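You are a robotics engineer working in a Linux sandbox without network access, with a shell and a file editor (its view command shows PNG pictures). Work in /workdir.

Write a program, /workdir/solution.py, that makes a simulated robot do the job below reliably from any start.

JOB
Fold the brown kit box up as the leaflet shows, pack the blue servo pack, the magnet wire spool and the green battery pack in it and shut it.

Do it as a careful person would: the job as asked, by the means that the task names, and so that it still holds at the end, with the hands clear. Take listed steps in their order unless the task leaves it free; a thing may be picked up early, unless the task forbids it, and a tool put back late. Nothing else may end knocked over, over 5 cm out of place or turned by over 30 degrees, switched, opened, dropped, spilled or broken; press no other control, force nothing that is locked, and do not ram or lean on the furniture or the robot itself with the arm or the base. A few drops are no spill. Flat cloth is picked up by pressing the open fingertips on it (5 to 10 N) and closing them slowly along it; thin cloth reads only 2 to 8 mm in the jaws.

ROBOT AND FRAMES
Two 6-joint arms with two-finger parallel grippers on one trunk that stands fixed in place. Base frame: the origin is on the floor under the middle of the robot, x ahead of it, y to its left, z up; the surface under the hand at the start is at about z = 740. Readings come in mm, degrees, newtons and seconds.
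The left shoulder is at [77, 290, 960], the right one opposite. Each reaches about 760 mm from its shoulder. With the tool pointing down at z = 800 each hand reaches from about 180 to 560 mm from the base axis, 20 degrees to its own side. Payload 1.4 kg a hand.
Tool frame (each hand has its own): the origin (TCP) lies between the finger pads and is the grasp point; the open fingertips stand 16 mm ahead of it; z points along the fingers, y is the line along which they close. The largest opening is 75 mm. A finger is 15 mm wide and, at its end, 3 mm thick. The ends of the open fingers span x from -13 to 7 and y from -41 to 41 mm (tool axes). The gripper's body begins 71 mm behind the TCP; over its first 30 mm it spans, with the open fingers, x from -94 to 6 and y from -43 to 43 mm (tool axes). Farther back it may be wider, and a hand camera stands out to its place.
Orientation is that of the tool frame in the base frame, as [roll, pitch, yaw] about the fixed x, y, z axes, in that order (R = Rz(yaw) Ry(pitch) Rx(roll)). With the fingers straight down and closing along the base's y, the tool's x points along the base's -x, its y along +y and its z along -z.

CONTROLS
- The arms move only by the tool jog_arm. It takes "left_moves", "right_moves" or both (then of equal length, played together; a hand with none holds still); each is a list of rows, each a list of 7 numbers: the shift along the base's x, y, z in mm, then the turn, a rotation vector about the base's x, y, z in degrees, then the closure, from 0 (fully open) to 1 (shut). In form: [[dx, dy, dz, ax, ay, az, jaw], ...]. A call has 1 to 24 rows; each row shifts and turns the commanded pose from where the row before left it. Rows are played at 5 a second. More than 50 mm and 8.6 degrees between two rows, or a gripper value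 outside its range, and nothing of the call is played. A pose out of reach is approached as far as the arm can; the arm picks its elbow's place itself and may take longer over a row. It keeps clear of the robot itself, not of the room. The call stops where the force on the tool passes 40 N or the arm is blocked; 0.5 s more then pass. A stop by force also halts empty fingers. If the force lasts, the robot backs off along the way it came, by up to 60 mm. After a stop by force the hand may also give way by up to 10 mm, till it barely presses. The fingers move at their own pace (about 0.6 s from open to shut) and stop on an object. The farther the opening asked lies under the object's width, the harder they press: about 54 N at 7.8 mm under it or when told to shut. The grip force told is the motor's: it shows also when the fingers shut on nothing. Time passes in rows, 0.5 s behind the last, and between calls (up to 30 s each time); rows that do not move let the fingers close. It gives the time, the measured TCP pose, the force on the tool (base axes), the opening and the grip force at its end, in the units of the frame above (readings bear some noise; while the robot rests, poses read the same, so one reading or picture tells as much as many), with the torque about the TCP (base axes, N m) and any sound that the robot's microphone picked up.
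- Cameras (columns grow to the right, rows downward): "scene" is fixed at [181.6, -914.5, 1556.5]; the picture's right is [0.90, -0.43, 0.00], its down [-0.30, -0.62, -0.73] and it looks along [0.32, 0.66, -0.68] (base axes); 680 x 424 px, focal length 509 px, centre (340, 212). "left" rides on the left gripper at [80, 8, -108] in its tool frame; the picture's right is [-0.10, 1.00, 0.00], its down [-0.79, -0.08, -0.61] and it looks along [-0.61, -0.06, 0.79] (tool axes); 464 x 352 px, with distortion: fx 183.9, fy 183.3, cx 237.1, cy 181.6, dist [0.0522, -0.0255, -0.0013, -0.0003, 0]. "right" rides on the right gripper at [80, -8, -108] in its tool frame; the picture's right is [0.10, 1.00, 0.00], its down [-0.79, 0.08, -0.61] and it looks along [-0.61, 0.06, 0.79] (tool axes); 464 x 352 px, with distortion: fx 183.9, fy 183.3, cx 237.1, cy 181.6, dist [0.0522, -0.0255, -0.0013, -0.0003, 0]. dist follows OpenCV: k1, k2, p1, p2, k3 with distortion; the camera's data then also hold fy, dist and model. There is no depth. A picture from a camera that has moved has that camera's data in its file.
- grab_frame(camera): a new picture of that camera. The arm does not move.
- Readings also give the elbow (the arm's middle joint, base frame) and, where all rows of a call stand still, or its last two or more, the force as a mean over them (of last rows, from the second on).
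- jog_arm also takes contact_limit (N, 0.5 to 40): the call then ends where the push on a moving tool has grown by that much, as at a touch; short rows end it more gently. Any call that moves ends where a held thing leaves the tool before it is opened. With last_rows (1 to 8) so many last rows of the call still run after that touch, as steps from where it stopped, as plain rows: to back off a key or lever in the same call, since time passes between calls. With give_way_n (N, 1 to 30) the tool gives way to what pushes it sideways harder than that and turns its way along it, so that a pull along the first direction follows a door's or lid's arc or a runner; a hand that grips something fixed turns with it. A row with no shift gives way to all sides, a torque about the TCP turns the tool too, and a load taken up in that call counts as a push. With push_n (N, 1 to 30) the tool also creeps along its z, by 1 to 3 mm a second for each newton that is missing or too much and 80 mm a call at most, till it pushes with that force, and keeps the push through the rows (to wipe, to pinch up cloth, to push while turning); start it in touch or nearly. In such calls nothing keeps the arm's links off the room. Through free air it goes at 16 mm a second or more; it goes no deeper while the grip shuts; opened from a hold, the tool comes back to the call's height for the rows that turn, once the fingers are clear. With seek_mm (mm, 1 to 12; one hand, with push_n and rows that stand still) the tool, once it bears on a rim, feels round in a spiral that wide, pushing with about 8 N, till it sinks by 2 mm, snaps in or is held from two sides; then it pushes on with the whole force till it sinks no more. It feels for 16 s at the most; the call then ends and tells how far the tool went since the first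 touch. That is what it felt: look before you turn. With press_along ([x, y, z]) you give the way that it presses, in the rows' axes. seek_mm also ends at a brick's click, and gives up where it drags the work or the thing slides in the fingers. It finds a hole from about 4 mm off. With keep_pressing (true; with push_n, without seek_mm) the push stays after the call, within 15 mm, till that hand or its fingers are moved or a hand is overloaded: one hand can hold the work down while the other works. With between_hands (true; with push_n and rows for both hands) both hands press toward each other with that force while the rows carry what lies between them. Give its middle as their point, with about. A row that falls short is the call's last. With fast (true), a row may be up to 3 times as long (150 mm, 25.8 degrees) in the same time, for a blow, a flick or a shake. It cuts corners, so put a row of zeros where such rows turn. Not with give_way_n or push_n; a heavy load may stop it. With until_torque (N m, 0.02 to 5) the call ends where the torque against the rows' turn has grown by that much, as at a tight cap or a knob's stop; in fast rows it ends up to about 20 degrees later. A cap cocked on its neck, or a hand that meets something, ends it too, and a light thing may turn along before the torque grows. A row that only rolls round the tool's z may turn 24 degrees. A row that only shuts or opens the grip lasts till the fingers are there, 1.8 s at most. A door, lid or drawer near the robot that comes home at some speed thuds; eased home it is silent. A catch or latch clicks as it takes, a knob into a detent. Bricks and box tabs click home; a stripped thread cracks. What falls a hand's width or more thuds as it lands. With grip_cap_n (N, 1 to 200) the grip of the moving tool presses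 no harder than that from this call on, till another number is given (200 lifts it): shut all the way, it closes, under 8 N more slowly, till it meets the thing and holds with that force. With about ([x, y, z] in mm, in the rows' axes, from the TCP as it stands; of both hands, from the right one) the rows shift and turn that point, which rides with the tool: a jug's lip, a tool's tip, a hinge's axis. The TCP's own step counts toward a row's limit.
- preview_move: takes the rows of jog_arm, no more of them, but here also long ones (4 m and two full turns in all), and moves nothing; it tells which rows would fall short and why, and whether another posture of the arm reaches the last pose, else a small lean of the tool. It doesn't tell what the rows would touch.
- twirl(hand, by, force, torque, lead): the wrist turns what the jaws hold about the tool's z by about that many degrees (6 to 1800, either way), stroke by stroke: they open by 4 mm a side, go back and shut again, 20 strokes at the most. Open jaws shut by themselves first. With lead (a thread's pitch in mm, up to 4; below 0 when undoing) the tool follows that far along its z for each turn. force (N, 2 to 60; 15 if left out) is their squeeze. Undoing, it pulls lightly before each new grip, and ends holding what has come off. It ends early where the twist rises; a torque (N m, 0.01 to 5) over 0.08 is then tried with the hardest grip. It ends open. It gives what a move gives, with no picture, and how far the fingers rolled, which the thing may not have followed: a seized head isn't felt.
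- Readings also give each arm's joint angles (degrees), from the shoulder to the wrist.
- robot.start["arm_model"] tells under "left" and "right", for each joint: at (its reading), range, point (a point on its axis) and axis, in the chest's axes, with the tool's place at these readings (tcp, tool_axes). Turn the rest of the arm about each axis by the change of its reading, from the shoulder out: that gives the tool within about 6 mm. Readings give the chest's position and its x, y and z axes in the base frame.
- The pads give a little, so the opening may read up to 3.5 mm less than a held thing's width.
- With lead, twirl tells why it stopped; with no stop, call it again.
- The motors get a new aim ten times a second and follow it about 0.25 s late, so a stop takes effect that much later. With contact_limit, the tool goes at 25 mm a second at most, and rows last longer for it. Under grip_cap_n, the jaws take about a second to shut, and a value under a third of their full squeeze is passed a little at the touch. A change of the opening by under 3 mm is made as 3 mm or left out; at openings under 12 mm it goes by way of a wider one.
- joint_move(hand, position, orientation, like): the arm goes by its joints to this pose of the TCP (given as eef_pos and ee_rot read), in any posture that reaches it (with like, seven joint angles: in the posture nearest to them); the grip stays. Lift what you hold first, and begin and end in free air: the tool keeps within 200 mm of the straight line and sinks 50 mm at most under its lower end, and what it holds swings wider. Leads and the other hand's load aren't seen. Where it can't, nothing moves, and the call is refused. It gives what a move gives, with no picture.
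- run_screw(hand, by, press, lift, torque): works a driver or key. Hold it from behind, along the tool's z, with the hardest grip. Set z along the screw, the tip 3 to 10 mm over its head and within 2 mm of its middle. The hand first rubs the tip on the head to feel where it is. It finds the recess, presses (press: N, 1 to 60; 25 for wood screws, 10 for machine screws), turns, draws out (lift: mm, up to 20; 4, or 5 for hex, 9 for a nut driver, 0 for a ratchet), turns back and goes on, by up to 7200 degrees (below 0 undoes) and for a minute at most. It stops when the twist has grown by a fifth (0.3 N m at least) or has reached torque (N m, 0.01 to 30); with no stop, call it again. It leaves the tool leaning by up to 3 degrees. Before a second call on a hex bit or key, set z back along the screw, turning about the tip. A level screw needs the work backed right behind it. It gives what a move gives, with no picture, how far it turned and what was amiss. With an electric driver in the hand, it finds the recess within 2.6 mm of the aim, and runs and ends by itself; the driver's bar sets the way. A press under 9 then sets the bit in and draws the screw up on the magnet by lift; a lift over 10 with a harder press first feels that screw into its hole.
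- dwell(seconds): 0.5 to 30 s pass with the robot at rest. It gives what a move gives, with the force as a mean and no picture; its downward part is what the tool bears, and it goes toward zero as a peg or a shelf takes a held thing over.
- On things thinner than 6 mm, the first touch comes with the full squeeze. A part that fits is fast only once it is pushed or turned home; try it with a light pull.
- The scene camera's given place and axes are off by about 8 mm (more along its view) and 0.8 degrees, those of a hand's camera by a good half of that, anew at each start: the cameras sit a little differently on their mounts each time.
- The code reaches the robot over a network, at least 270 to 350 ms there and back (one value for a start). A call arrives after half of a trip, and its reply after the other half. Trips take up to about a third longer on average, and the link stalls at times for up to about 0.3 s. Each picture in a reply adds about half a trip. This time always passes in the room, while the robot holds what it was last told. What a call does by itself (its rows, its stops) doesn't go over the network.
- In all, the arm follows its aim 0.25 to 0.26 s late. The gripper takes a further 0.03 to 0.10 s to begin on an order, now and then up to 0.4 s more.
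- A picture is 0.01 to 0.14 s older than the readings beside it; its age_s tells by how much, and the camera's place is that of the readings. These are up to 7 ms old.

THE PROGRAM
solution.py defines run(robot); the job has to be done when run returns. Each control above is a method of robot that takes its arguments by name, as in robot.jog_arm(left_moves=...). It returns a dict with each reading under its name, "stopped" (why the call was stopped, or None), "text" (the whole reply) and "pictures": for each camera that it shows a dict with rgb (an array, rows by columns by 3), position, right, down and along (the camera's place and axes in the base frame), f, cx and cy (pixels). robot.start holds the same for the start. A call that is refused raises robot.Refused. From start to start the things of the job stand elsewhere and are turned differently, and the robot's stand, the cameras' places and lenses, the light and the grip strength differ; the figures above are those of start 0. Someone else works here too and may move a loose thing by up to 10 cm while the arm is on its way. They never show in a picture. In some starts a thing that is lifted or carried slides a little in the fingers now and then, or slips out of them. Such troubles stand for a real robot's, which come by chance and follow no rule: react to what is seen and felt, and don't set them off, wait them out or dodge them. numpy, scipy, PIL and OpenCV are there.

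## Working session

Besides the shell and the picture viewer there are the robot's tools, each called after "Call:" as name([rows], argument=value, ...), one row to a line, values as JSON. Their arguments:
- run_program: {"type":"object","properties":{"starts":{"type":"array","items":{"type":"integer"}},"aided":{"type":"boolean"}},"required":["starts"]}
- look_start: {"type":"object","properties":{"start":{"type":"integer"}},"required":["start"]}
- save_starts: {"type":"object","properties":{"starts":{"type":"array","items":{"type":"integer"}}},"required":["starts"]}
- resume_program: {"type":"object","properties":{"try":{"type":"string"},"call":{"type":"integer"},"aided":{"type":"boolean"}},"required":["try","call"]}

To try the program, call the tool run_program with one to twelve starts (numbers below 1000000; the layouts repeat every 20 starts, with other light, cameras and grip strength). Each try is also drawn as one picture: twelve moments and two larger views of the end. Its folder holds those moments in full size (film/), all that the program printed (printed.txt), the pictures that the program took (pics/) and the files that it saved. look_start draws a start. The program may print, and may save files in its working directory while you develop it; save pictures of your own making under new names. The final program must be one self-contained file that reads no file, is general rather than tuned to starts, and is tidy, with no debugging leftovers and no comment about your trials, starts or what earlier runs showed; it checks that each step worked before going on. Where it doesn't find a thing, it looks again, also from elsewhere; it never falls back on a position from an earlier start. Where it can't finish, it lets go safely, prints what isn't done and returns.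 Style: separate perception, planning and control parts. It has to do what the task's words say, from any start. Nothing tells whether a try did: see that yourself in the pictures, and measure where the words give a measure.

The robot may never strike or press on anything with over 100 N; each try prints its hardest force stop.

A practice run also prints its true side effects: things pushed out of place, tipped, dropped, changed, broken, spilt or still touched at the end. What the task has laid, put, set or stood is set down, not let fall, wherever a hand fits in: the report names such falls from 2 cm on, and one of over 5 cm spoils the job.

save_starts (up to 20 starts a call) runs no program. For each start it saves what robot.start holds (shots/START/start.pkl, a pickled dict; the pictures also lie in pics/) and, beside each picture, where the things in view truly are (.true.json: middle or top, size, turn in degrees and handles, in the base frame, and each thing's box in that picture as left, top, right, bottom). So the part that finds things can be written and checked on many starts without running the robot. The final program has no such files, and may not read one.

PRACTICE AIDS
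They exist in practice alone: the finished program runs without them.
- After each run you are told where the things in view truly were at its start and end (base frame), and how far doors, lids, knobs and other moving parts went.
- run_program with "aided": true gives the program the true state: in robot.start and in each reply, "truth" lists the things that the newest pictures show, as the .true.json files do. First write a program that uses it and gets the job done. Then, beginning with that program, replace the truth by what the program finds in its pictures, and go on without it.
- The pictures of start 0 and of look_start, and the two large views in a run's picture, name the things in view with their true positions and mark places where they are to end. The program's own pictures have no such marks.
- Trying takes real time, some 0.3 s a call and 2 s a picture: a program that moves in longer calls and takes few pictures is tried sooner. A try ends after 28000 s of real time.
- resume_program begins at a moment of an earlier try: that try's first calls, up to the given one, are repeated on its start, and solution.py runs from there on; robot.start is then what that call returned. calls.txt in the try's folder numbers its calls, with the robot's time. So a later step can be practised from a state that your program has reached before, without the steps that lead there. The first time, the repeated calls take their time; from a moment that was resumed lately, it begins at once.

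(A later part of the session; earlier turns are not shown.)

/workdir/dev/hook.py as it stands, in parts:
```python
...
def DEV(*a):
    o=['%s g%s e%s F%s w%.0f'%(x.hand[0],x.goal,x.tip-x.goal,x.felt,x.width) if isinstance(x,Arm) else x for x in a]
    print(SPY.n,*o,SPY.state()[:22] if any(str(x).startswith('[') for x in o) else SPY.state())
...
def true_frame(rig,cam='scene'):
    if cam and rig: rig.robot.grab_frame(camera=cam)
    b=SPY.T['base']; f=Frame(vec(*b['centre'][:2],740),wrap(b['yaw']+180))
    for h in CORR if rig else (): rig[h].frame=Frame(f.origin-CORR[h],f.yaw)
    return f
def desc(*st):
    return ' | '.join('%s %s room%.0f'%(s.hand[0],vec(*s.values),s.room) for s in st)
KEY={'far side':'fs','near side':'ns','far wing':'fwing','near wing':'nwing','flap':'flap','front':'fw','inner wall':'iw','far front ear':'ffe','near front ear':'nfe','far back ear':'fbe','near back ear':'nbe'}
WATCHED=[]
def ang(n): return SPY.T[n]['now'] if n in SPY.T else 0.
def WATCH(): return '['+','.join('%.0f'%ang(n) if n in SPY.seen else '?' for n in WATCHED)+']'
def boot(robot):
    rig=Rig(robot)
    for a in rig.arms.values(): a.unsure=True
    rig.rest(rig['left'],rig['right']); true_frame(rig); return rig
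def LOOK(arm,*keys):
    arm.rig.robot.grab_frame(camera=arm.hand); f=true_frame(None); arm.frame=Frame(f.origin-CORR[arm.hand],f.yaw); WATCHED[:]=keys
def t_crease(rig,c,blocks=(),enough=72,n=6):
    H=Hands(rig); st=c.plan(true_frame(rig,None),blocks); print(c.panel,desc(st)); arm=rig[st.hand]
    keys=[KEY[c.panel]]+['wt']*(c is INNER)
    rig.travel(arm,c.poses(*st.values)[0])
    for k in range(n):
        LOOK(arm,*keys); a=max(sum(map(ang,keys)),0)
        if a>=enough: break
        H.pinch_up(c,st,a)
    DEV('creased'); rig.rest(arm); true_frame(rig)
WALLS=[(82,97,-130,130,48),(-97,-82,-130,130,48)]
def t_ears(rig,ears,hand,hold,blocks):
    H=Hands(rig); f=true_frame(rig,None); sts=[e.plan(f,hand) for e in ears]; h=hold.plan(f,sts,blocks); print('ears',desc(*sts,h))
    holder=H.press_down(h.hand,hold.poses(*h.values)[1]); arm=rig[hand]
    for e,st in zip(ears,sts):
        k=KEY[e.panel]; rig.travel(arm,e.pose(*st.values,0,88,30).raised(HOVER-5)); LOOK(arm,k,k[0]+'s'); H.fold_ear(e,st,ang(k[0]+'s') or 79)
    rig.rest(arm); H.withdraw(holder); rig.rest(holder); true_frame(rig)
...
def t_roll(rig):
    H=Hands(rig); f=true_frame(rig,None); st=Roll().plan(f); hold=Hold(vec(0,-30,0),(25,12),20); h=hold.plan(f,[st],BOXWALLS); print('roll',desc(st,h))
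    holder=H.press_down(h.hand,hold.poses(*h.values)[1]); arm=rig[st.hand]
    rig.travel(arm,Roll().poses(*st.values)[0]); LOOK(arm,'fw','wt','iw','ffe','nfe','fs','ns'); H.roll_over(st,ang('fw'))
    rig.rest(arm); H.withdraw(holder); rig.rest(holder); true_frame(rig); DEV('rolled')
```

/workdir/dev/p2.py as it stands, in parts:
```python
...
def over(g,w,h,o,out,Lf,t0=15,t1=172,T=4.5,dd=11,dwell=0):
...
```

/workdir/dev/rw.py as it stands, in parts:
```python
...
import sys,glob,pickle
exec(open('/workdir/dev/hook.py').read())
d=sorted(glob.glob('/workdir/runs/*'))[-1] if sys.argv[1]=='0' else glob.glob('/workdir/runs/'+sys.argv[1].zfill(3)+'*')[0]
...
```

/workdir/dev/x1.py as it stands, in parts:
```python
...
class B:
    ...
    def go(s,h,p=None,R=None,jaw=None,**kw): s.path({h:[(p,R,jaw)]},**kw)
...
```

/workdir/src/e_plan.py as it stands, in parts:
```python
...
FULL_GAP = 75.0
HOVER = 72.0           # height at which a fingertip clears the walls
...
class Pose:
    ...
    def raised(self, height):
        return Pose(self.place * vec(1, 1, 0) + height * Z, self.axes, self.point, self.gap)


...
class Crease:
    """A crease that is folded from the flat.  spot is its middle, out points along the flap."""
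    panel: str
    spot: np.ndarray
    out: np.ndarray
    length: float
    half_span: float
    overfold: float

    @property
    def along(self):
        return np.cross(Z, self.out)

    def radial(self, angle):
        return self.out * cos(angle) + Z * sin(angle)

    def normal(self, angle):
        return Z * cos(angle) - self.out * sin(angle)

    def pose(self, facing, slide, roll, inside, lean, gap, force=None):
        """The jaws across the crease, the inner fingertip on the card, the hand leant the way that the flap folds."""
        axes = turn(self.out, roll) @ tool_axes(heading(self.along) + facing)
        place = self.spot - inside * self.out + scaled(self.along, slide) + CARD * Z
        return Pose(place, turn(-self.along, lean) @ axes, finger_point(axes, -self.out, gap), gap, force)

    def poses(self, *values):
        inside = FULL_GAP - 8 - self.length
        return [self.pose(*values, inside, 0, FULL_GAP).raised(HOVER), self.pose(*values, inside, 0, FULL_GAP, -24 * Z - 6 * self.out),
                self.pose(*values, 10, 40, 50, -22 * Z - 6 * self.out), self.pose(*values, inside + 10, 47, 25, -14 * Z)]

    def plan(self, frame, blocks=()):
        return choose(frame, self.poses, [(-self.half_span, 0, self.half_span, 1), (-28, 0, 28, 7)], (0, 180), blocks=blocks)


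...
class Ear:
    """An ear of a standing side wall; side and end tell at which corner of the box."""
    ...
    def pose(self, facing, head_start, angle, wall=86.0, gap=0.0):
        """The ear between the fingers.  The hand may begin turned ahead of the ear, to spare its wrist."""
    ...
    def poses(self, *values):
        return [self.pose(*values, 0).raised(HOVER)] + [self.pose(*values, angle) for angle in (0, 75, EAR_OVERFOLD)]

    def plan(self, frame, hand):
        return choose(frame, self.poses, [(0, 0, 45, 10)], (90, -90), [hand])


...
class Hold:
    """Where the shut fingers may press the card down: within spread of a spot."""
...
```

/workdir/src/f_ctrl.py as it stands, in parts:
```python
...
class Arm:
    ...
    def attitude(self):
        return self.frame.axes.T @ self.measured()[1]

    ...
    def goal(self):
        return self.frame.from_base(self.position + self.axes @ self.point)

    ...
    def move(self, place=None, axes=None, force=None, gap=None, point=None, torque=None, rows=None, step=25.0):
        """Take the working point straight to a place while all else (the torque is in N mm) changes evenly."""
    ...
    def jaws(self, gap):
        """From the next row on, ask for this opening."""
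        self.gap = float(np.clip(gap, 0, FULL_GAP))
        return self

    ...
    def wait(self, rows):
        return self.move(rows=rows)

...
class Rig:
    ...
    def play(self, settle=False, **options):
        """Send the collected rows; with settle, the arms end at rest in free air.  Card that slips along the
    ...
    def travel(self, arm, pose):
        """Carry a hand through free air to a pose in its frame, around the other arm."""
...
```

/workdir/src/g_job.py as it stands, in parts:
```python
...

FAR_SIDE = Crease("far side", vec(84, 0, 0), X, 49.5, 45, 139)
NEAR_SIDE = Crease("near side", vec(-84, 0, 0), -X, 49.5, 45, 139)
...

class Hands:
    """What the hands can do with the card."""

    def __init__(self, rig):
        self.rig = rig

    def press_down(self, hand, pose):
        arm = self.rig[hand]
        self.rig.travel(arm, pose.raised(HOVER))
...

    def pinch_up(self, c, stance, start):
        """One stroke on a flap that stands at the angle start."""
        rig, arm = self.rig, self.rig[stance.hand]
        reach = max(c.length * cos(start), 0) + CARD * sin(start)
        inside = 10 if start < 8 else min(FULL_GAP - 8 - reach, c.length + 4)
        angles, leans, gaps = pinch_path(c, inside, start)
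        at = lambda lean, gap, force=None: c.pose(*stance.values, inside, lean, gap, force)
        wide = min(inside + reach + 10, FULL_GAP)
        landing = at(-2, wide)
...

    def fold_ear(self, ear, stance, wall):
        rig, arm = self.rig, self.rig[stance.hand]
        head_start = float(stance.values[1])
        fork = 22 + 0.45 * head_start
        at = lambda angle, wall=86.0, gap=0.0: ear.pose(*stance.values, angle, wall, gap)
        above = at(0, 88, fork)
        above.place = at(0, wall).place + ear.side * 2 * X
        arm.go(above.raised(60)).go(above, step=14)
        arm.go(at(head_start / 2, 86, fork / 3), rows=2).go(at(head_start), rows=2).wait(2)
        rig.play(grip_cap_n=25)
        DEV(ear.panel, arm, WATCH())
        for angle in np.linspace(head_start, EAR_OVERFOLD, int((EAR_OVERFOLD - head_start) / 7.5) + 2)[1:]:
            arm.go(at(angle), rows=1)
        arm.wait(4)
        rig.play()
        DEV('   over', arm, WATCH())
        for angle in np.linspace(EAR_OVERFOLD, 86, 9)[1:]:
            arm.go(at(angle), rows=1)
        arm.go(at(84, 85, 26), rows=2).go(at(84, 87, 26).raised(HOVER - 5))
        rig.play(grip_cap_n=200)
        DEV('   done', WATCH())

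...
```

Call:
resume_program(try="037_start15", call=218, aided=true)

```text
start 15: the program ran to its end; ended at 550 s after 42 calls; force stops 0; side effects: none; picture: runs/044_start15/film.png
truly, at the start (base frame, mm): brown kit box middle [370.0, 62.0, 741.0], turned -179.0 degrees; blue servo pack middle [599.0, 108.0, 752.0], turned 80.0 degrees; brown kit box inside top [370.0, 60.0, 743.0], turned -179.0 degrees; magnet wire spool middle [598.0, -19.0, 751.0], turned 16.0 degrees; green battery pack middle [564.0, -115.0, 751.0], turned -117.0 degrees; brown kit box right lid wing middle [276.0, -137.0, 741.0], turned to 0.0 degrees (shut 90.0, open 0.0); brown kit box right front ear middle [259.0, 160.0, 741.0], turned to -0.0 degrees (shut 90.0, open 0.0); brown kit box front wall middle [368.0, 161.0, 741.0], turned to -0.0 degrees (shut 90.0, open 0.0); brown kit box lid middle [374.0, -132.0, 741.0], turned to 0.0 degrees (shut 90.0, open 0.0); brown kit box wall top middle [367.0, 189.0, 741.0], turned to -0.0 degrees (shut 90.0, open 0.0); brown kit box right side middle [261.0, 59.0, 741.0], turned to -0.0 degrees (shut 90.0, open 0.0); brown kit box right back ear middle [264.0, -39.0, 741.0], turned to 0.0 degrees (shut 90.0, open 0.0); brown kit box inner wall middle [367.0, 216.0, 741.0], turned to 0.0 degrees (shut 90.0, open 0.0); brown kit box back wall middle [372.0, -38.0, 741.0], turned to -0.0 degrees (shut 90.0, open 0.0); brown kit box lid flap middle [376.0, -221.0, 741.0], turned to 0.0 degrees (shut 90.0, open 0.0); brown kit box left lid wing middle [472.0, -133.0, 741.0], turned to 0.0 degrees (shut 90.0, open 0.0)
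truly, at the end (base frame, mm): brown kit box middle [363.0, 76.0, 742.0], turned 179.0 degrees; blue servo pack middle [599.0, 108.0, 752.0], turned 80.0 degrees; brown kit box inside top [363.0, 74.0, 743.0], turned 179.0 degrees; magnet wire spool middle [598.0, -19.0, 751.0], turned 16.0 degrees; green battery pack middle [530.0, -125.0, 751.0], turned -122.0 degrees; brown kit box inner wall middle [365.0, 219.0, 766.0], turned to 1.5 degrees (shut 90.0, open 0.0); brown kit box wall top middle [365.0, 202.0, 744.0], turned to 50.9 degrees (shut 90.0, open 0.0); brown kit box front wall middle [365.0, 175.0, 741.0], turned to -0.0 degrees (shut 90.0, open 0.0); brown kit box right front ear middle [275.0, 178.0, 765.0], turned to -0.1 degrees (shut 90.0, open 0.0); brown kit box left front ear middle [453.0, 175.0, 766.0], turned to -0.6 degrees (shut 90.0, open 0.0); brown kit box right side middle [274.0, 78.0, 766.0], turned to 77.3 degrees (shut 90.0, open 0.0); brown kit box left side middle [451.0, 75.0, 766.0], turned to 79.8 degrees (shut 90.0, open 0.0); folded blue t-shirt middle [398.0, -350.0, 771.0], turned -89.0 degrees; folded blue t-shirt middle [400.0, -338.0, 750.0], turned -91.0 degrees; red t-shirt middle [345.0, 402.0, 775.0], its own corners (two of the hem, then the upper outer ends) [[300.0, 396.0, 743.0], [340.0, 389.0, 741.0], [391.0, 329.0, 741.0], [325.0, 503.0, 741.0]], the middle of its top edge [399.0, 416.0, 747.0], 20% lying open; brown kit box lid flap middle [359.0, -186.0, 762.0], turned to 90.6 degrees (shut 90.0, open 0.0)
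truly, parts that move: brown kit box right lid wing turns from 90 (shut) to 0 (open) degrees: 0 at the start, 0 to 71.2 on the way, 71.2 at the end; brown kit box right front ear turns from 90 (shut) to 0 (open) degrees: -0 at the start, -0.1 to -0 on the way, -0.1 at the end; brown kit box front wall turns from 90 (shut) to 0 (open) degrees: -0 at the start, -0.2 to 0.1 on the way, -0 at the end; brown kit box lid turns from 90 (shut) to 0 (open) degrees: 0 at the start, 0 to 0 on the way, 0 at the end; brown kit box wall top turns from 90 (shut) to 0 (open) degrees: -0 at the start, -0 to 97.7 on the way, 50.9 at the end; brown kit box right side turns from 90 (shut) to 0 (open) degrees: -0 at the start, -0 to 77.4 on the way, 77.3 at the end; brown kit box right back ear turns from 90 (shut) to 0 (open) degrees: 0 at the start, 0 to 0.1 on the way, 0.1 at the end; brown kit box inner wall turns from 90 (shut) to 0 (open) degrees: 0 at the start, -1.4 to 14.5 on the way, 1.5 at the end
```

```bash
cd /workdir; ./o
```

```text
l [180.    6.2 -12.1] room23
cap 4
8 inner wall start -0 inside 10 found 3.5 slope -2 to 52/44 13.7 [-0,1,-0] B(365,81,741)-1/0 ns=7
9     18/15 w60/65 7.6 [-0,11,10] B(365,81,742)-1/0 iw=1
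10     35/30 w56/64 0.1 [-0,4,-1] B(365,81,742)-1/0 wt=4
11     52/44 w53/62 0.0 [-0,4,-1] B(365,81,742)-1/0 wt=4
12    top w54/62 [-0,4,-1] B(365,81,742)-1/0 wt=4
cap 5
15 inner wall start 3 inside 10 found 4.9 slope -2 to 55/44 6.5 [-0,4,-1] B(365,83,741)-1/0 iw=-
16     20/15 w64/67 6.8 [-0,16,8] B(365,83,742)-1/0 iw=8
17     38/30 w59/65 4.2 [-0,27,14] B(365,83,742)-1/0 iw=1
18     55/44 w55/63 0.0 [-0,41,14] B(365,83,742)-1/0 iw=1
19    top w54/63 [-0,15,-1] B(365,83,741)-1/0 wt=1
cap 6
22 inner wall start 14 inside 16 found 4.3 slope -2 to 71/44 5.6 [-0,14,-1] B(365,84,742)-1/0 iw=-
23     33/15 w64/69 6.9 [-0,29,7] B(365,84,742)-1/0 iw=7
24     52/30 w59/66 0.0 [-0,42,12] B(365,84,742)-1/0 iw=1
25     71/44 w53/62 0.0 [-0,22,-1] B(364,76,742)-1/0 iw=-
26    top w53/62 [-0,22,-1] B(364,76,742)-1/0 iw=-
cap 6
29 inner wall start 21 inside 17 found 6.2 slope -2 to 81/45 4.0 [-0,22,-1] B(364,77,741)-1/0 iw=-
30     41/15 w62/70 6.1 [-0,37,6] B(364,77,742)-1/0 iw=6
31     61/30 w57/66 0.1 [-0,52,11] B(364,77,742)-1/0 iw=1
32     81/45 w51/61 2.1 [-0,64,12] B(364,75,742)-1/0 iw=1
33    top w53/61 [-0,61,10] B(364,75,742)-1/0 iw=1
cap 6
36 inner wall start 30 inside 20 found 3.8 slope -2 to 95/44 5.3 [-0,32,2] B(363,76,742)-1/0 iw=2
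37     52/15 w56/65 0.1 [0,59,8] B(363,76,742)-1/0 iw=8
38     73/30 w53/59 0.1 [0,75,10] B(363,76,742)-1/0 iw=1
39     95/44 w42/51 0.1 [0,98,11] B(363,76,742)-1/0 iw=1
40    top w42/51 [0,98,10] B(363,76,742)-1/0 iw=1
42 end B(363,76,742)-1/0 iw=2 wt=51 ns=77 fs=80 flap=91
end None
```

```bash
cd /workdir; cat > /tmp/t.py <<'E'
import pickle,glob,numpy as np
for d in sorted(glob.glob('/workdir/runs/0[1-3]*')):
    try: L=pickle.load(open(d+'/log.pkl','rb'))
    except Exception as e: continue
    best={}
    for i,(k,kw,r) in enumerate(L):
        for t in r.get('truth',[]):
            if t['name'].endswith(' side') and 'now' in t and t['now']>best.get(t['name'],(100,))[0]:
                ears=[round(x['now'],1) for x in r['truth'] if 'ear' in x['name'] and t['name'].split()[-2] in x['name']]
                best[t['name']]=(t['now'],i,r.get('left_contact_force'),r.get('right_contact_force'),r.get('left_finger_force'),r.get('right_finger_force'),ears)
    for n,b in best.items(): print(d[-12:],n[14:],b)
E
python /tmp/t.py
```

```text
/021_start15 left side (135.3, 16, [2.4, 1.6, 10.5], [-4.4, -1.6, 26.7], 33.0, 39.9, [-2.8, -2.8])
/023_start15 left side (159.9, 43, [-0.2, 2.2, 15.9], [-4.7, -0.8, 25.3], 33.2, 40.0, [-75.1, -75.0])
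/027_start15 left side (136.2, 43, [7.8, -2.6, 2.5], [-6.8, -0.6, 28.2], 1.7, 39.9, [-3.5, -3.5])
/030_start15 left side (137.4, 36, [5.1, -0.6, 4.3], [-3.9, -1.0, 27.8], 1.7, 40.1, [-6.0, -5.9])
/034_start15 right side (131.1, 35, [-8.9, -0.4, 21.7], [-0.1, -0.2, 0.5], 15.0, 0.1, [-0.1, 0.2])
/035_start15 right side (138.4, 14, [-10.7, 4.7, 14.6], [-0.9, 1.1, -0.4], 18.1, 0.0, [-7.9, -7.9])
/036_start15 right side (132.2, 15, None, None, None, None, [-0.1, 0.1])
```

```bash
cd /workdir; cat > /tmp/t.py <<'E'
import pickle,glob,numpy as np
L=pickle.load(open('/workdir/runs/023_start15/log.pkl','rb'))
for i,(k,kw,r) in enumerate(L):
    T={t['name'][14:]:t.get('now') for t in r.get('truth',[])}
    if i>=25: print(i,k,r.get('time_s'),T.get('left side'),T.get('left front ear'),T.get('left back ear'),r.get('left_contact_force'),r.get('left_eef_pos'))
E
python /tmp/t.py | head -40
```

```text
25 jog 39.0 89.9 -0.0 0.0 [9.8, -2.5, -0.6] [456.4, 70.2, 792.8]
26 jog 40.3 95.8 -0.0 0.0 [7.6, -1.0, 0.3] [452.7, 70.1, 791.7]
27 jog 41.7 119.4 -0.0 0.0 [5.3, -0.1, 0.7] [440.1, 69.9, 788.5]
28 jog 43.0 135.4 -1.8 -1.8 [8.7, -0.5, 3.6] [431.7, 70.3, 784.2]
29 jog 44.2 137.2 -4.7 -4.7 [8.3, 0.0, 6.8] [430.9, 70.1, 783.1]
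30 jog 45.7 139.3 -9.5 -9.5 [4.2, 1.7, 6.9] [429.3, 70.3, 781.8]
31 jog 47.0 140.7 -12.3 -12.2 [6.8, 1.0, 8.9] [428.6, 70.3, 780.9]
32 jog 48.2 142.1 -15.8 -15.7 [7.0, 0.5, 9.9] [427.9, 70.1, 779.8]
33 jog 49.5 144.3 -20.6 -20.6 [7.0, 0.8, 12.6] [427.0, 70.1, 778.5]
34 jog 50.7 146.3 -27.2 -27.2 [5.4, 1.0, 13.0] [426.2, 70.3, 777.0]
35 jog 52.0 147.0 -28.1 -28.1 [3.5, 2.2, 13.1] [425.9, 70.2, 776.5]
36 jog 53.2 147.1 -28.9 -28.8 [3.9, 2.7, 13.2] [425.9, 70.2, 776.5]
37 jog 54.6 147.3 -29.7 -29.7 [3.7, 3.1, 13.2] [425.8, 70.2, 776.4]
38 jog 55.8 148.2 -32.8 -32.8 [4.5, 1.0, 15.2] [425.9, 70.0, 775.8]
39 jog 57.1 149.7 -39.2 -39.2 [3.1, 1.0, 13.9] [425.2, 70.1, 775.1]
40 jog 58.3 152.7 -49.5 -49.5 [1.9, 2.1, 14.8] [424.7, 70.2, 773.3]
41 jog 59.6 159.6 -73.3 -73.2 [1.1, 2.6, 16.5] [423.3, 70.0, 769.1]
42 jog 60.9 159.8 -74.7 -74.6 [0.7, 2.6, 15.9] [423.6, 70.0, 769.0]
43 jog 62.2 159.9 -75.1 -75.0 [-0.2, 2.2, 15.9] [423.6, 70.0, 768.9]
44 jog 64.8 94.1 -39.7 -39.7 [-1.2, -0.1, -1.3] [484.3, 64.2, 847.9]
45 jog 67.1 94.1 -39.7 -39.7 [-3.9, 1.3, -1.9] [479.1, 67.2, 847.9]
46 pic None 94.1 -39.7 -39.7 None None
47 jog 69.5 94.1 -39.7 -39.7 [-2.3, 0.6, -1.5] [479.4, 67.2, 848.2]
48 pic None 94.1 -39.7 -39.7 None None
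49 jog 71.8 94.1 -39.7 -39.7 [-8.4, 3.0, 0.6] [421.4, 66.2, 785.0]
50 jog 73.9 82.3 -39.1 -39.7 [-2.0, -0.4, 23.9] [414.6, 69.2, 754.8]
51 jog 75.6 82.3 -39.0 -39.7 [-0.2, -0.8, 24.8] [414.5, 69.2, 754.7]
52 jog 78.5 82.3 -38.9 -39.6 [3.9, -0.5, 24.2] [409.9, 68.0, 753.3]
```

```bash
cd /workdir; python - <<'E'
p='src/g_job.py'; s=open(p).read()
a=s.index("FAR_SIDE ="); b=s.index("class Hands:")
s=s[:a]+'''FAR_SIDE = Crease("far side", vec(84, 0, 0), X, 49.5, 45, 149, 8, 26)
NEAR_SIDE = Crease("near side", vec(-84, 0, 0), -X, 49.5, 45, 149, 8, 26)
FAR_WING = Crease("far wing", vec(79.5, -208, 0), X, 41.5, 18, 162, 8, 16)
NEAR_WING = Crease("near wing", vec(-79.5, -208, 0), -X, 41.5, 18, 162, 8, 16)
FLAP = Crease("flap", vec(0, -262.7, 0), -Y, 40, 35, 168, 8, 16)
TOP = Crease("wall top", vec(0, 123.7, 0), Y, 52.3, 12, 155, 6, 14)
EARS = [Ear("far front ear", 1, 1), Ear("near front ear", -1, 1), Ear("far back ear", 1, -1), Ear("near back ear", -1, -1)]
PRESS = 20.0


def lifting_path(c, inside, start, steep):
    """Angles, leans and openings that lift a flap between a planted fingertip and the other finger's pad, with its
    edge sticking to the pad, until the hand can lean no farther or the flap stands steep to the jaws."""
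    angle = np.arange(start, 170.0)
    x, z = inside + c.length * cos(angle), c.length * sin(angle)
    gap = np.sqrt(np.maximum(x * x + z * z - z[0] ** 2, 1))
    lean = np.degrees(np.arctan2(z, x) - np.arctan2(z[0], gap))
    count = max(np.argmax((lean > 45) | (angle - lean > steep)), 1)
    return angle[:count], lean[:count], gap[:count]


def bending_path(c, inside, start, first_lean):
    """The same for pushing a steep flap over by closing the jaws."""
    angle = np.linspace(start, c.overfold, 40)
    lean = np.linspace(first_lean, 42, 40)
    between = angle - lean
    on_pad = inside * cos(lean) + c.length * cos(between) + CARD * sin(between)
    on_tip = (inside * sin(angle) + CARD) / np.maximum(sin(between), 0.3)
    return angle, lean, np.minimum.accumulate(np.where(between < 90, on_pad, on_tip))


def in_rows(path):
    """A path's values at even steps that the hand can follow."""
    _, leans, gaps = path
    way = np.cumsum(np.maximum(np.diff(leans, prepend=leans[0]) / 4, -np.diff(gaps, prepend=gaps[0]) / 4))
    return [[np.interp(step, way, values) for values in path] for step in np.linspace(0, way[-1], int(way[-1]) + 2)[1:]]


'''+s[b:]
a=s.index("    def pinch_up"); b=s.index("    def fold_ear")
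s=s[:a]+'''    def pinch_up(self, c, stance, start, bend):
        """One stroke on a flap that stands at the angle start; with bend it is pushed right over."""
        rig, arm = self.rig, self.rig[stance.hand]
        reach = max(c.length * cos(start), 0) + CARD * sin(start)
        inside = 10 if start < 8 else min(FULL_GAP - 8 - reach, c.length + 4, 38 if c is TOP else 99)
        lifting = lifting_path(c, inside, start, 55 if bend else 70)
        angle, lean, gap = (values[0] for values in lifting)
        at = lambda lean, gap, force=None: c.pose(*stance.values, inside, lean, gap, force)
        wide = min(inside + reach + 10, FULL_GAP)
        landing = at(-2, wide)
        arm.go(landing.raised(max(arm.goal[2], 20))).go(landing.raised(15)).go(landing, step=7).wait(1)
        arm.move(force=-PRESS * Z - 3 * c.out, torque=8 * wide * c.along)
        arm.jaws(gap - 10).move(point=at(0, gap).point, rows=4)
        rig.play(grip_cap_n=c.light_grip)
        slope = np.degrees(np.arcsin(arm.attitude[2, 1])) * np.sign(arm.attitude[:, 1] @ c.out)
        DEV(c.panel, 'start %.0f inside %.0f found %.1f slope %.0f to %.0f/%.0f' % (start, inside, arm.width - gap, slope, lifting[0][-1], lifting[1][-1]), WATCH())
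        arm.move(torque=-330 * c.along, rows=1)
        for angle, lean, gap in in_rows(lifting):
            arm.go(at(lean + slope * (1 - lean / 60), gap, -PRESS * Z - 3 * c.out), gap=max(gap - 12, 0), rows=1)
        arm.wait(1)
        rig.play()
        DEV('   lifted', 'w%.0f/%.0f' % (arm.width, gap), WATCH())
        if bend:
            for angle, lean, gap in in_rows(bending_path(c, inside, angle, lean)):
                arm.go(at(lean + slope * (1 - lean / 60), gap, -PRESS * Z - 3 * c.out), gap=min(gap - 2, arm.gap), rows=1)
            arm.wait(8)
            rig.play(grip_cap_n=c.firm_grip)
            DEV('   bent', 'w%.0f/%.0f' % (arm.width, gap), rig.reading[arm.hand + '_finger_force'], WATCH())
        rest = 0.62 * (angle - 13)
        gap = min(inside + max(c.length * cos(rest), 0) + 12, FULL_GAP)
        arm.go(at(lean * 0.8, max(arm.width + 7, gap - 15), -9 * Z), torque=ZERO, rows=3)
        arm.go(at(6, gap).raised(8), rows=5).go(at(0, gap).raised(HOVER))
        rig.play(settle=True, grip_cap_n=200)

'''+s[b:]
s=s.replace("def fold_ear(self, ear, stance, wall):","def fold_ear(self, ear, stance, wall, start):")
s=s.replace("fork = 22 + 0.45 * head_start","fork = 22 + 0.45 * (head_start - start)")
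s=s.replace("above = at(0, 88, fork)\n        above.place = at(0, wall).place + ear.side * 2 * X","above = at(start, 88, fork)\n        above.place = at(start, wall).place + ear.side * 2 * X")
s=s.replace("arm.go(at(head_start / 2, 86, fork / 3), rows=2)","arm.go(at((start + head_start) / 2, 86, fork / 3), rows=2)")
open(p,'w').write(s)
p='src/e_plan.py'; s=open(p).read()
s=s.replace("    overfold: float\n","    overfold: float\n    light_grip: float = 8.0\n    firm_grip: float = 16.0\n")
open(p,'w').write(s)
p='dev/hook.py'; s=open(p).read()
a=s.index("def t_crease"); b=s.index("WALLS=[(82")
s=s[:a]+'''def t_crease(rig,c,blocks=(),enough=72,n=6):
    H=Hands(rig); st=c.plan(true_frame(rig,None),blocks); print(c.panel,desc(st)); arm=rig[st.hand]
    k=KEY[c.panel]; keys=[k]+['iw']*(c is TOP)+[k[0]+'fe']*('side' in c.panel)
    rig.travel(arm,c.poses(*st.values)[0])
    for i in range(n):
        LOOK(arm,*keys); a=max(ang(k)+0.88*ang('iw')*(c is TOP),0)
        if a>=enough: break
        H.pinch_up(c,st,a,a>(46 if c is TOP else 38))
    DEV('creased',WATCH()); rig.rest(arm); true_frame(rig)
'''+s[b:]
s=s.replace("'inner wall':'iw','far front ear'","'wall top':'wt','far front ear'").replace("H.fold_ear(e,st,ang(k[0]+'s') or 79)","H.fold_ear(e,st,ang(k[0]+'s') or 82,ang(k))")
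s=s.replace("ZZZ","")
s+='''
def t_all_ears(rig):
    t_ears(rig,EARS[:2],'left',Hold(vec(0,-165,0),(35,30),12),WALLS+[(-95,-75,-256,-128,42),(75,95,-256,-128,42),(-75,75,-270,-258,42)])
    t_ears(rig,EARS[2:],'right',Hold(vec(0,98,0),(20,8),12),WALLS[:0]+[(82,97,-130,80,48),(-97,-82,-130,80,48),(25,95,70,88,56),(-95,-25,70,88,56),(-82,82,122,140,55)])
'''
open(p,'w').write(s)
E
cat runs/038_start15/solution.py; cat > solution.py <<'E'
exec(open('/workdir/dev/hook.py').read())
@wrapped
def run(robot):
    rig=boot(robot)
    t_crease(rig,TOP,WALLS,72,2)
    t_crease(rig,FAR_SIDE,(),82,2)
    t_crease(rig,NEAR_SIDE,(),82,2)
    t_all_ears(rig)
    DEV('ready')
    t_roll(rig)
E
python dev/dry.py; grep room /tmp/dry/out.txt; tail -3 /tmp/dry/out.txt
```

```text
exec(open('/workdir/dev/hook.py').read())
@wrapped
def run(robot):
    rig=boot(robot)
    t_ears(rig,EARS[:2],'left',Hold(vec(0,-165,0),(30,35),12),WALLS+[(75,92,-256,-128,42),(-92,-75,-256,-128,42),(-75,75,-268,-258,42)])
    t_ears(rig,EARS[2:],'right',Hold(vec(0,130,0),(40,25),12),WALLS[:0]+[(-97,97,60,85,55)])
    t_crease(rig,INNER,[(-97,-25,60,85,55),(25,97,60,85,55),(82,97,-75,75,48),(-97,-82,-75,75,48)],90)
53 lines

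wall top l [180.    6.2 -12.1] room23
far side l [180.   24.3   9.9] room16
near side l [  0.  -26.1  16.2] room23
ears l [-90.   0.] room48 | l [90.   7.4] room24 | r [ 0.  -2.8 -1.3 -1.2 -0.2 -1.3] room41
ears r [90.  0.] room19 | r [-90.   25.3] room24 | l [ 0.   1.2  0.9 -0.7 -3.9  6.1] room8
roll l [ 0.   0.1 -0.3] room24 | r [  0.  -10.  -10.5 -61.8  -7.7 -19.9] room19
94 released [-0,-0,0,?,-0,?,-0] B(370,62,741)1/0 
98 rolled B(370,62,741)1/0 
end 0.0
```

```bash
cd /workdir; python - <<'E'
p='dev/hook.py'; s=open(p).read()
a=s.index("    t_ears(rig,EARS[2:],'right'")
s=s[:a]+'''    t_ears(rig,EARS[2:],'right',Hold(vec(0,130,0),(40,25),12),[(-97,97,60,85,55)])
EARBLOCKS=[(-92,-25,62,85,53),(25,92,62,85,53),(82,92,-75,75,48),(-92,-82,-75,75,48)]
'''
open(p,'w').write(s)
E
cat > solution.py <<'E'
exec(open('/workdir/dev/hook.py').read())
@wrapped
def run(robot):
    rig=boot(robot)
    t_crease(rig,FAR_SIDE,(),82,2)
    t_crease(rig,NEAR_SIDE,(),82,2)
    t_all_ears(rig)
    t_crease(rig,TOP,EARBLOCKS,72,6)
    DEV('ready')
    t_roll(rig)
E
python dev/dry.py; grep room /tmp/dry/out.txt; tail -3 /tmp/dry/out.txt
```

```text
61 lines

far side l [180.   24.3   9.9] room16
near side l [  0.  -26.1  16.2] room23
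ears l [-90.   0.] room48 | l [90.   7.4] room24 | r [ 0.  -2.8 -1.3 -1.2 -0.2 -1.3] room41
ears r [90.  0.] room19 | r [-90.   25.3] room24 | l [ 0.  -3.8  2.2  5.7 -1.1  0.1] room25
wall top l [180.   -7.9 -25.4] room12
roll l [ 0.   0.1 -0.3] room24 | r [  0.  -10.  -10.5 -61.8  -7.7 -19.9] room19
110 released [-0,-0,0,?,-0,?,-0] B(370,62,741)1/0 
114 rolled B(370,62,741)1/0 
end 0.0
```

Call:
resume_program(try="037_start15", call=218, aided=true)

```text
start 15: the program ran to its end; ended at 759 s after 118 calls; force stops 0; side effects: none; picture: runs/045_start15/film.png
truly, at the start (base frame, mm): brown kit box middle [370.0, 62.0, 741.0], turned -179.0 degrees; blue servo pack middle [599.0, 108.0, 752.0], turned 80.0 degrees; brown kit box inside top [370.0, 60.0, 743.0], turned -179.0 degrees; magnet wire spool middle [598.0, -19.0, 751.0], turned 16.0 degrees; green battery pack middle [564.0, -115.0, 751.0], turned -117.0 degrees; brown kit box right lid wing middle [276.0, -137.0, 741.0], turned to 0.0 degrees (shut 90.0, open 0.0); brown kit box right front ear middle [259.0, 160.0, 741.0], turned to -0.0 degrees (shut 90.0, open 0.0); brown kit box front wall middle [368.0, 161.0, 741.0], turned to -0.0 degrees (shut 90.0, open 0.0); brown kit box lid middle [374.0, -132.0, 741.0], turned to 0.0 degrees (shut 90.0, open 0.0); brown kit box wall top middle [367.0, 189.0, 741.0], turned to -0.0 degrees (shut 90.0, open 0.0); brown kit box right side middle [261.0, 59.0, 741.0], turned to -0.0 degrees (shut 90.0, open 0.0); brown kit box right back ear middle [264.0, -39.0, 741.0], turned to 0.0 degrees (shut 90.0, open 0.0); brown kit box inner wall middle [367.0, 216.0, 741.0], turned to 0.0 degrees (shut 90.0, open 0.0); brown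 kit box back wall middle [372.0, -38.0, 741.0], turned to -0.0 degrees (shut 90.0, open 0.0); brown kit box lid flap middle [376.0, -221.0, 741.0], turned to 0.0 degrees (shut 90.0, open 0.0); brown kit box left lid wing middle [472.0, -133.0, 741.0], turned to 0.0 degrees (shut 90.0, open 0.0)
truly, at the end (base frame, mm): brown kit box middle [378.0, 84.0, 741.0], turned 177.0 degrees; blue servo pack middle [599.0, 108.0, 752.0], turned 80.0 degrees; brown kit box inside top [378.0, 82.0, 743.0], turned 177.0 degrees; magnet wire spool middle [598.0, -19.0, 751.0], turned 16.0 degrees; red t-shirt middle [345.0, 402.0, 775.0], its own corners (two of the hem, then the upper outer ends) [[300.0, 396.0, 743.0], [340.0, 389.0, 741.0], [391.0, 329.0, 741.0], [325.0, 503.0, 741.0]], the middle of its top edge [399.0, 416.0, 747.0], 20% lying open; folded blue t-shirt middle [398.0, -350.0, 771.0], turned -89.0 degrees; folded blue t-shirt middle [400.0, -338.0, 750.0], turned -91.0 degrees; brown kit box inner wall middle [386.0, 238.0, 744.0], turned to -0.8 degrees (shut 90.0, open 0.0); brown kit box right front ear middle [323.0, 162.0, 770.0], turned to 81.2 degrees (shut 90.0, open 0.0); brown kit box lid flap middle [365.0, -178.0, 762.0], turned to 90.8 degrees (shut 90.0, open 0.0); brown kit box wall top middle [384.0, 211.0, 742.0], turned to 5.7 degrees (shut 90.0, open 0.0); brown kit box front wall middle [383.0, 183.0, 742.0], turned to 0.1 degrees (shut 90.0, open 0.0); brown kit box left front ear middle [441.0, 159.0, 769.0], turned to 76.5 degrees (shut 90.0, open 0.0); brown kit box right lid wing middle [282.0, -108.0, 759.0], turned to 71.0 degrees (shut 90.0, open 0.0); blue tray middle [329.0, -570.0, 757.0], turned -90.0 degrees; brown kit box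 right side middle [290.0, 88.0, 766.0], turned to 81.7 degrees (shut 90.0, open 0.0)
truly, parts that move: brown kit box right lid wing turns from 90 (shut) to 0 (open) degrees: 0 at the start, 0 to 71.2 on the way, 71 at the end; brown kit box right front ear turns from 90 (shut) to 0 (open) degrees: -0 at the start, -7.1 to 148 on the way, 81.2 at the end; brown kit box front wall turns from 90 (shut) to 0 (open) degrees: -0 at the start, -2.4 to 0.2 on the way, 0.1 at the end; brown kit box lid turns from 90 (shut) to 0 (open) degrees: 0 at the start, -0.2 to 0.5 on the way, -0.2 at the end; brown kit box wall top turns from 90 (shut) to 0 (open) degrees: -0 at the start, -0.2 to 5.7 on the way, 5.7 at the end; brown kit box right side turns from 90 (shut) to 0 (open) degrees: -0 at the start, -0 to 138 on the way, 81.7 at the end; brown kit box right back ear turns from 90 (shut) to 0 (open) degrees: 0 at the start, -7 to 147 on the way, 78.4 at the end; brown kit box inner wall turns from 90 (shut) to 0 (open) degrees: 0 at the start, -1.5 to 0.9 on the way, -0.8 at the end
```

```bash
cd /workdir; ./o | cut -c1-170
```

```text
far side l [180.    8.2  10.4] room16
8 far side start 80 inside 54 found 1.8 slope -1 to 80/-0 [80,-1] B(368,79,741)-1/0 fs=8
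9    lifted w53/62 [90,-1] B(368,79,741)-1/0 fs=9
10    bent w30/32 0.1 [136,-5] B(368,79,741)-1/0 fs=1
12 creased [82,-1] B(368,79,741)-1/0 fs=8
near side l [  0.  -17.3  17.3] room23
17 near side start 77 inside 53 found -9.5 slope -2 to 77/0 [83,-0] B(368,79,741)-1/0 ns=8
18    lifted w52/64 [89,-0] B(368,79,741)-1/0 ns=8
19 NOTE [('stopped in row 14 (left hand)', 'the held thing left the tool; the commanded pose is now the measured one')]
20    bent w29/32 0.1 [137,-6] B(368,79,741)-1/0 ns=1
23 near side start 80 inside 54 found -4.8 slope -2 to 80/0 [83,-0] B(368,79,741)-1/0 ns=8
24    lifted w53/62 [90,-0] B(369,79,741)-1/0 ns=9
25 NOTE [('stopped in row 14 (left hand)', 'the held thing left the tool; the commanded pose is now the measured one')]
26    bent w29/32 0.2 [138,-7] B(369,78,741)-1/0 ns=1
27 creased [81,-0] B(369,78,741)-1/0 ns=8
ears l [-90.   0.] room48 | l [90.   0.9] room24 | r [ 0.  -2.2 -0.5  8.5 -1.6  1.1] room40
34 far front ear l g[ 86.  114.2  28.9] e[ 1.6  1.8 -0.5] F[-2.7  0.2  1.4] w2 [-0,85] B(369,78,742)-1/0 nwin
35    over l g[63.3 34.7 30.5] e[3.7 7.2 1.3] F[ 3.2  0.3 -0.6] w2 [145,83] B(369,78,742)-1/0 ffe=
36    done [78,82] B(369,78,742)-1/0 ffe=
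39 near front ear l g[-85.5 103.2  29. ] e[ 3.1 -1.7  1.5] F[ 0.6  0.  -0.3] w2 [1,88] B(369,78,742)-1/1 nwin
41    over l g[-69.1  44.1  30.1] e[-2.   5.8  3. ] F[ 1.7 -1.   0.3] w2 [148,88] B(369,78,743)-1/1 nfe=
42    done [82,81] B(369,78,742)-1/0 nfe=
ears r [90.  0.] room15 | r [-90.   30.3] room24 | l [ 0.   0.2  4.  19.4  0.3  3.5] room29
51 far back ear r g[  86.  -114.2   28.9] e[ 1.2 -1.   1.7] F[-7.7 -5.   0. ] w2 [0,87] B(369,78,742)-1/0 ffe=
53    over r g[ 63.3 -34.7  30.5] e[1.3 1.1 1.9] F[5.4 5.1 1.5] w2 [148,88] B(369,78,742)-1/0 fbe=
54    done [82,83] B(369,78,742)-1/0 fbe=
57 near back ear r g[-69.9 -98.8  30.1] e[-1.5 -0.1 -0.2] F[-3.8 -2.7  1.2] w2 [30,84] B(368,78,742)-2/0 nbe=
58    over r g[-69.1 -44.1  30.1] e[0.5 1.  2.5] F[-3.7 -3.8  1.3] w2 [147,84] B(368,78,742)-2/1 nbe=
59    done [79,82] B(368,78,742)-2/0 fw=-
wall top l [180.   -9.3 -26.5] room13
66 wall top start 1 inside 10 found -0.4 slope -2 to 53/44 [1,1] B(369,78,741)-2/0 ffe=
67    lifted w46/59 [3,-2] B(369,78,741)-2/0 wt=3
70 wall top start 2 inside 10 found 4.5 slope -2 to 54/44 [3,-2] B(370,79,742)-2/0 iw=-
71    lifted w48/59 [4,-1] B(370,79,741)-2/0 wt=4
74 wall top start 3 inside 10 found 5.4 slope -2 to 55/44 [4,-1] B(372,80,742)-2/0 iw=-
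75    lifted w46/59 [4,-1] B(372,80,742)-2/0 wt=4
78 wall top start 3 inside 10 found 5.3 slope -2 to 55/44 [5,-1] B(373,81,742)-2/0 iw=-
79    lifted w45/58 [5,-1] B(374,81,742)-2/0 wt=5
82 wall top start 4 inside 10 found 3.7 slope -2 to 56/44 [5,-1] B(375,82,742)-3/0 iw=-
83    lifted w47/58 [5,-1] B(375,82,742)-3/0 wt=5
86 wall top start 5 inside 10 found 5.6 slope -2 to 57/44 [6,-1] B(376,84,741)-3/0 wt=6
87    lifted w46/58 [6,-1] B(376,83,742)-3/0 wt=6
88 creased [6,-1] B(377,83,742)-3/0 wt=6
90 ready B(377,83,742)-3/0 nfe=81 wt=6 flap=91 ffe=78 nwing=71
roll l [ 0.   0.1 -0.3] room24 | r [  0.  -11.7  -2.4  87.4 -17.2 -28. ] room17
95 roll l g[  0.1 131.5   0.1] e[  6.5 -10.6   6.7] F[ 2.1  1.  -0.2] w75 [0,6,-1,78,81,83,82] B(377,83,741)-3/0 wt=6
96 45 extra -1.5 l g[ 0.1 99.8 20.2] e[ -2.2 -18.8   9.9] F[ 1.   0.9 -3.4] w75 [0,6,-1,78,81,83,82] B(377,83,741)-3/0 nbe=
97 65 extra -3.0 l g[ 0.1 88.8 28.9] e[ -2.7 -12.4   6. ] F[-0.3  1.  -3.2] w75 [0,6,-1,78,81,83,82] B(377,83,741)-3/0 nbe=
98 80 extra -4.4 l g[ 0.1 81.2 31.6] e[ 2.  -8.8  3.8] F[ 1.8  0.2 -2.7] w75 [0,6,-1,78,81,83,82] B(377,83,741)-3/0 nbe=
99 80 extra -5.4 l g[ 0.1 81.2 31.6] e[ 4.3 -6.3  3. ] F[ 4.1  0.9 -1.6] w75 [0,6,-1,78,81,83,82] B(377,83,741)-3/0 nbe=
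101 1 l g[ 0.1 81.  30. ] e[ 6.  -0.5  4. ] F[-0.5 -0.8  1.1] w52 0.2 [0,6,-1,78,81,83,82] B(377,83,741)-3/0 nbe=
102 1.5 l g[ 0.1 80.  29.5] e[-5.7  5.4 -5.1] F[-0.1  0.2 -1.7] w46 0.0 [0,6,-1,78,81,83,82] B(377,83,741)-3/0 nbe=
103 2 l g[ 0.1 79.  29. ] e[-6.6  9.9 -6.6] F[-2.1 -0.5 -0.1] w43 0.1 [0,6,-1,78,81,83,82] B(377,83,741)-3/0 nbe=
104 2.5 l g[ 0.1 78.  28. ] e[ -9.   11.  -10.5] F[-4.   2.   1.2] w37 0.0 [0,6,-1,78,81,83,82] B(377,83,741)-3/0 nfe=
105 3 l g[ 0.1 77.  27. ] e[ -8.4   8.2 -11.3] F[-4.1  2.2  0.5] w33 0.0 [0,6,-1,78,81,83,82] B(377,83,741)-3/0 nfe=
107 3.5 l g[ 0.1 76.5 23.5] e[-6.9  9.1 -8.3] F[-2.3  0.1  2.4] w25 0.2 [0,6,-1,79,81,83,82] B(377,83,741)-3/0 nfe=
108 4 l g[ 0.1 76.  20. ] e[-7.2  7.6 -5.1] F[-2.5  0.1  4.1] w18 0.1 [0,6,-1,80,81,83,82] B(377,83,741)-3/0 nfe=
109 gap 13 l g[ 0.1 76.  20. ] e[-10.  -10.5  -4.9] F[ 1.  -1.1  0.9] w12 0.0 [0,6,-1,94,81,85,82] B(378,83,741)-3/0 nfe=
110 gap 9 l g[ 0.1 76.  20. ] e[ -8.4 -13.2  -3.9] F[ 0.3 -0.9 -0.1] w10 0.1 [0,6,-1,96,81,84,82] B(378,83,741)-3/0 nfe=
111 gap 0 l g[ 0.1 76.  20. ] e[ -5.4 -14.4  -2.8] F[-0.4 -0.3 -0.4] w0 40.3 [0,6,-1,102,81,82,82] B(378,83,741)-3/0 nbe=
113 down l g[ 0.1 76.  20. ] e[ -8.2 -17.4  -8.8] F[-2.4  0.2  4.5] w0 [0,6,-1,105,81,87,82] B(378,83,741)-3/0 nbe=
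114 released [0,6,-1,76,81,83,82] B(378,84,741)-3/0 nbe=
118 rolled B(378,84,741)-3/0 nfe=81 flap=91 wt=6 ffe=76 nwing=71
end None
```

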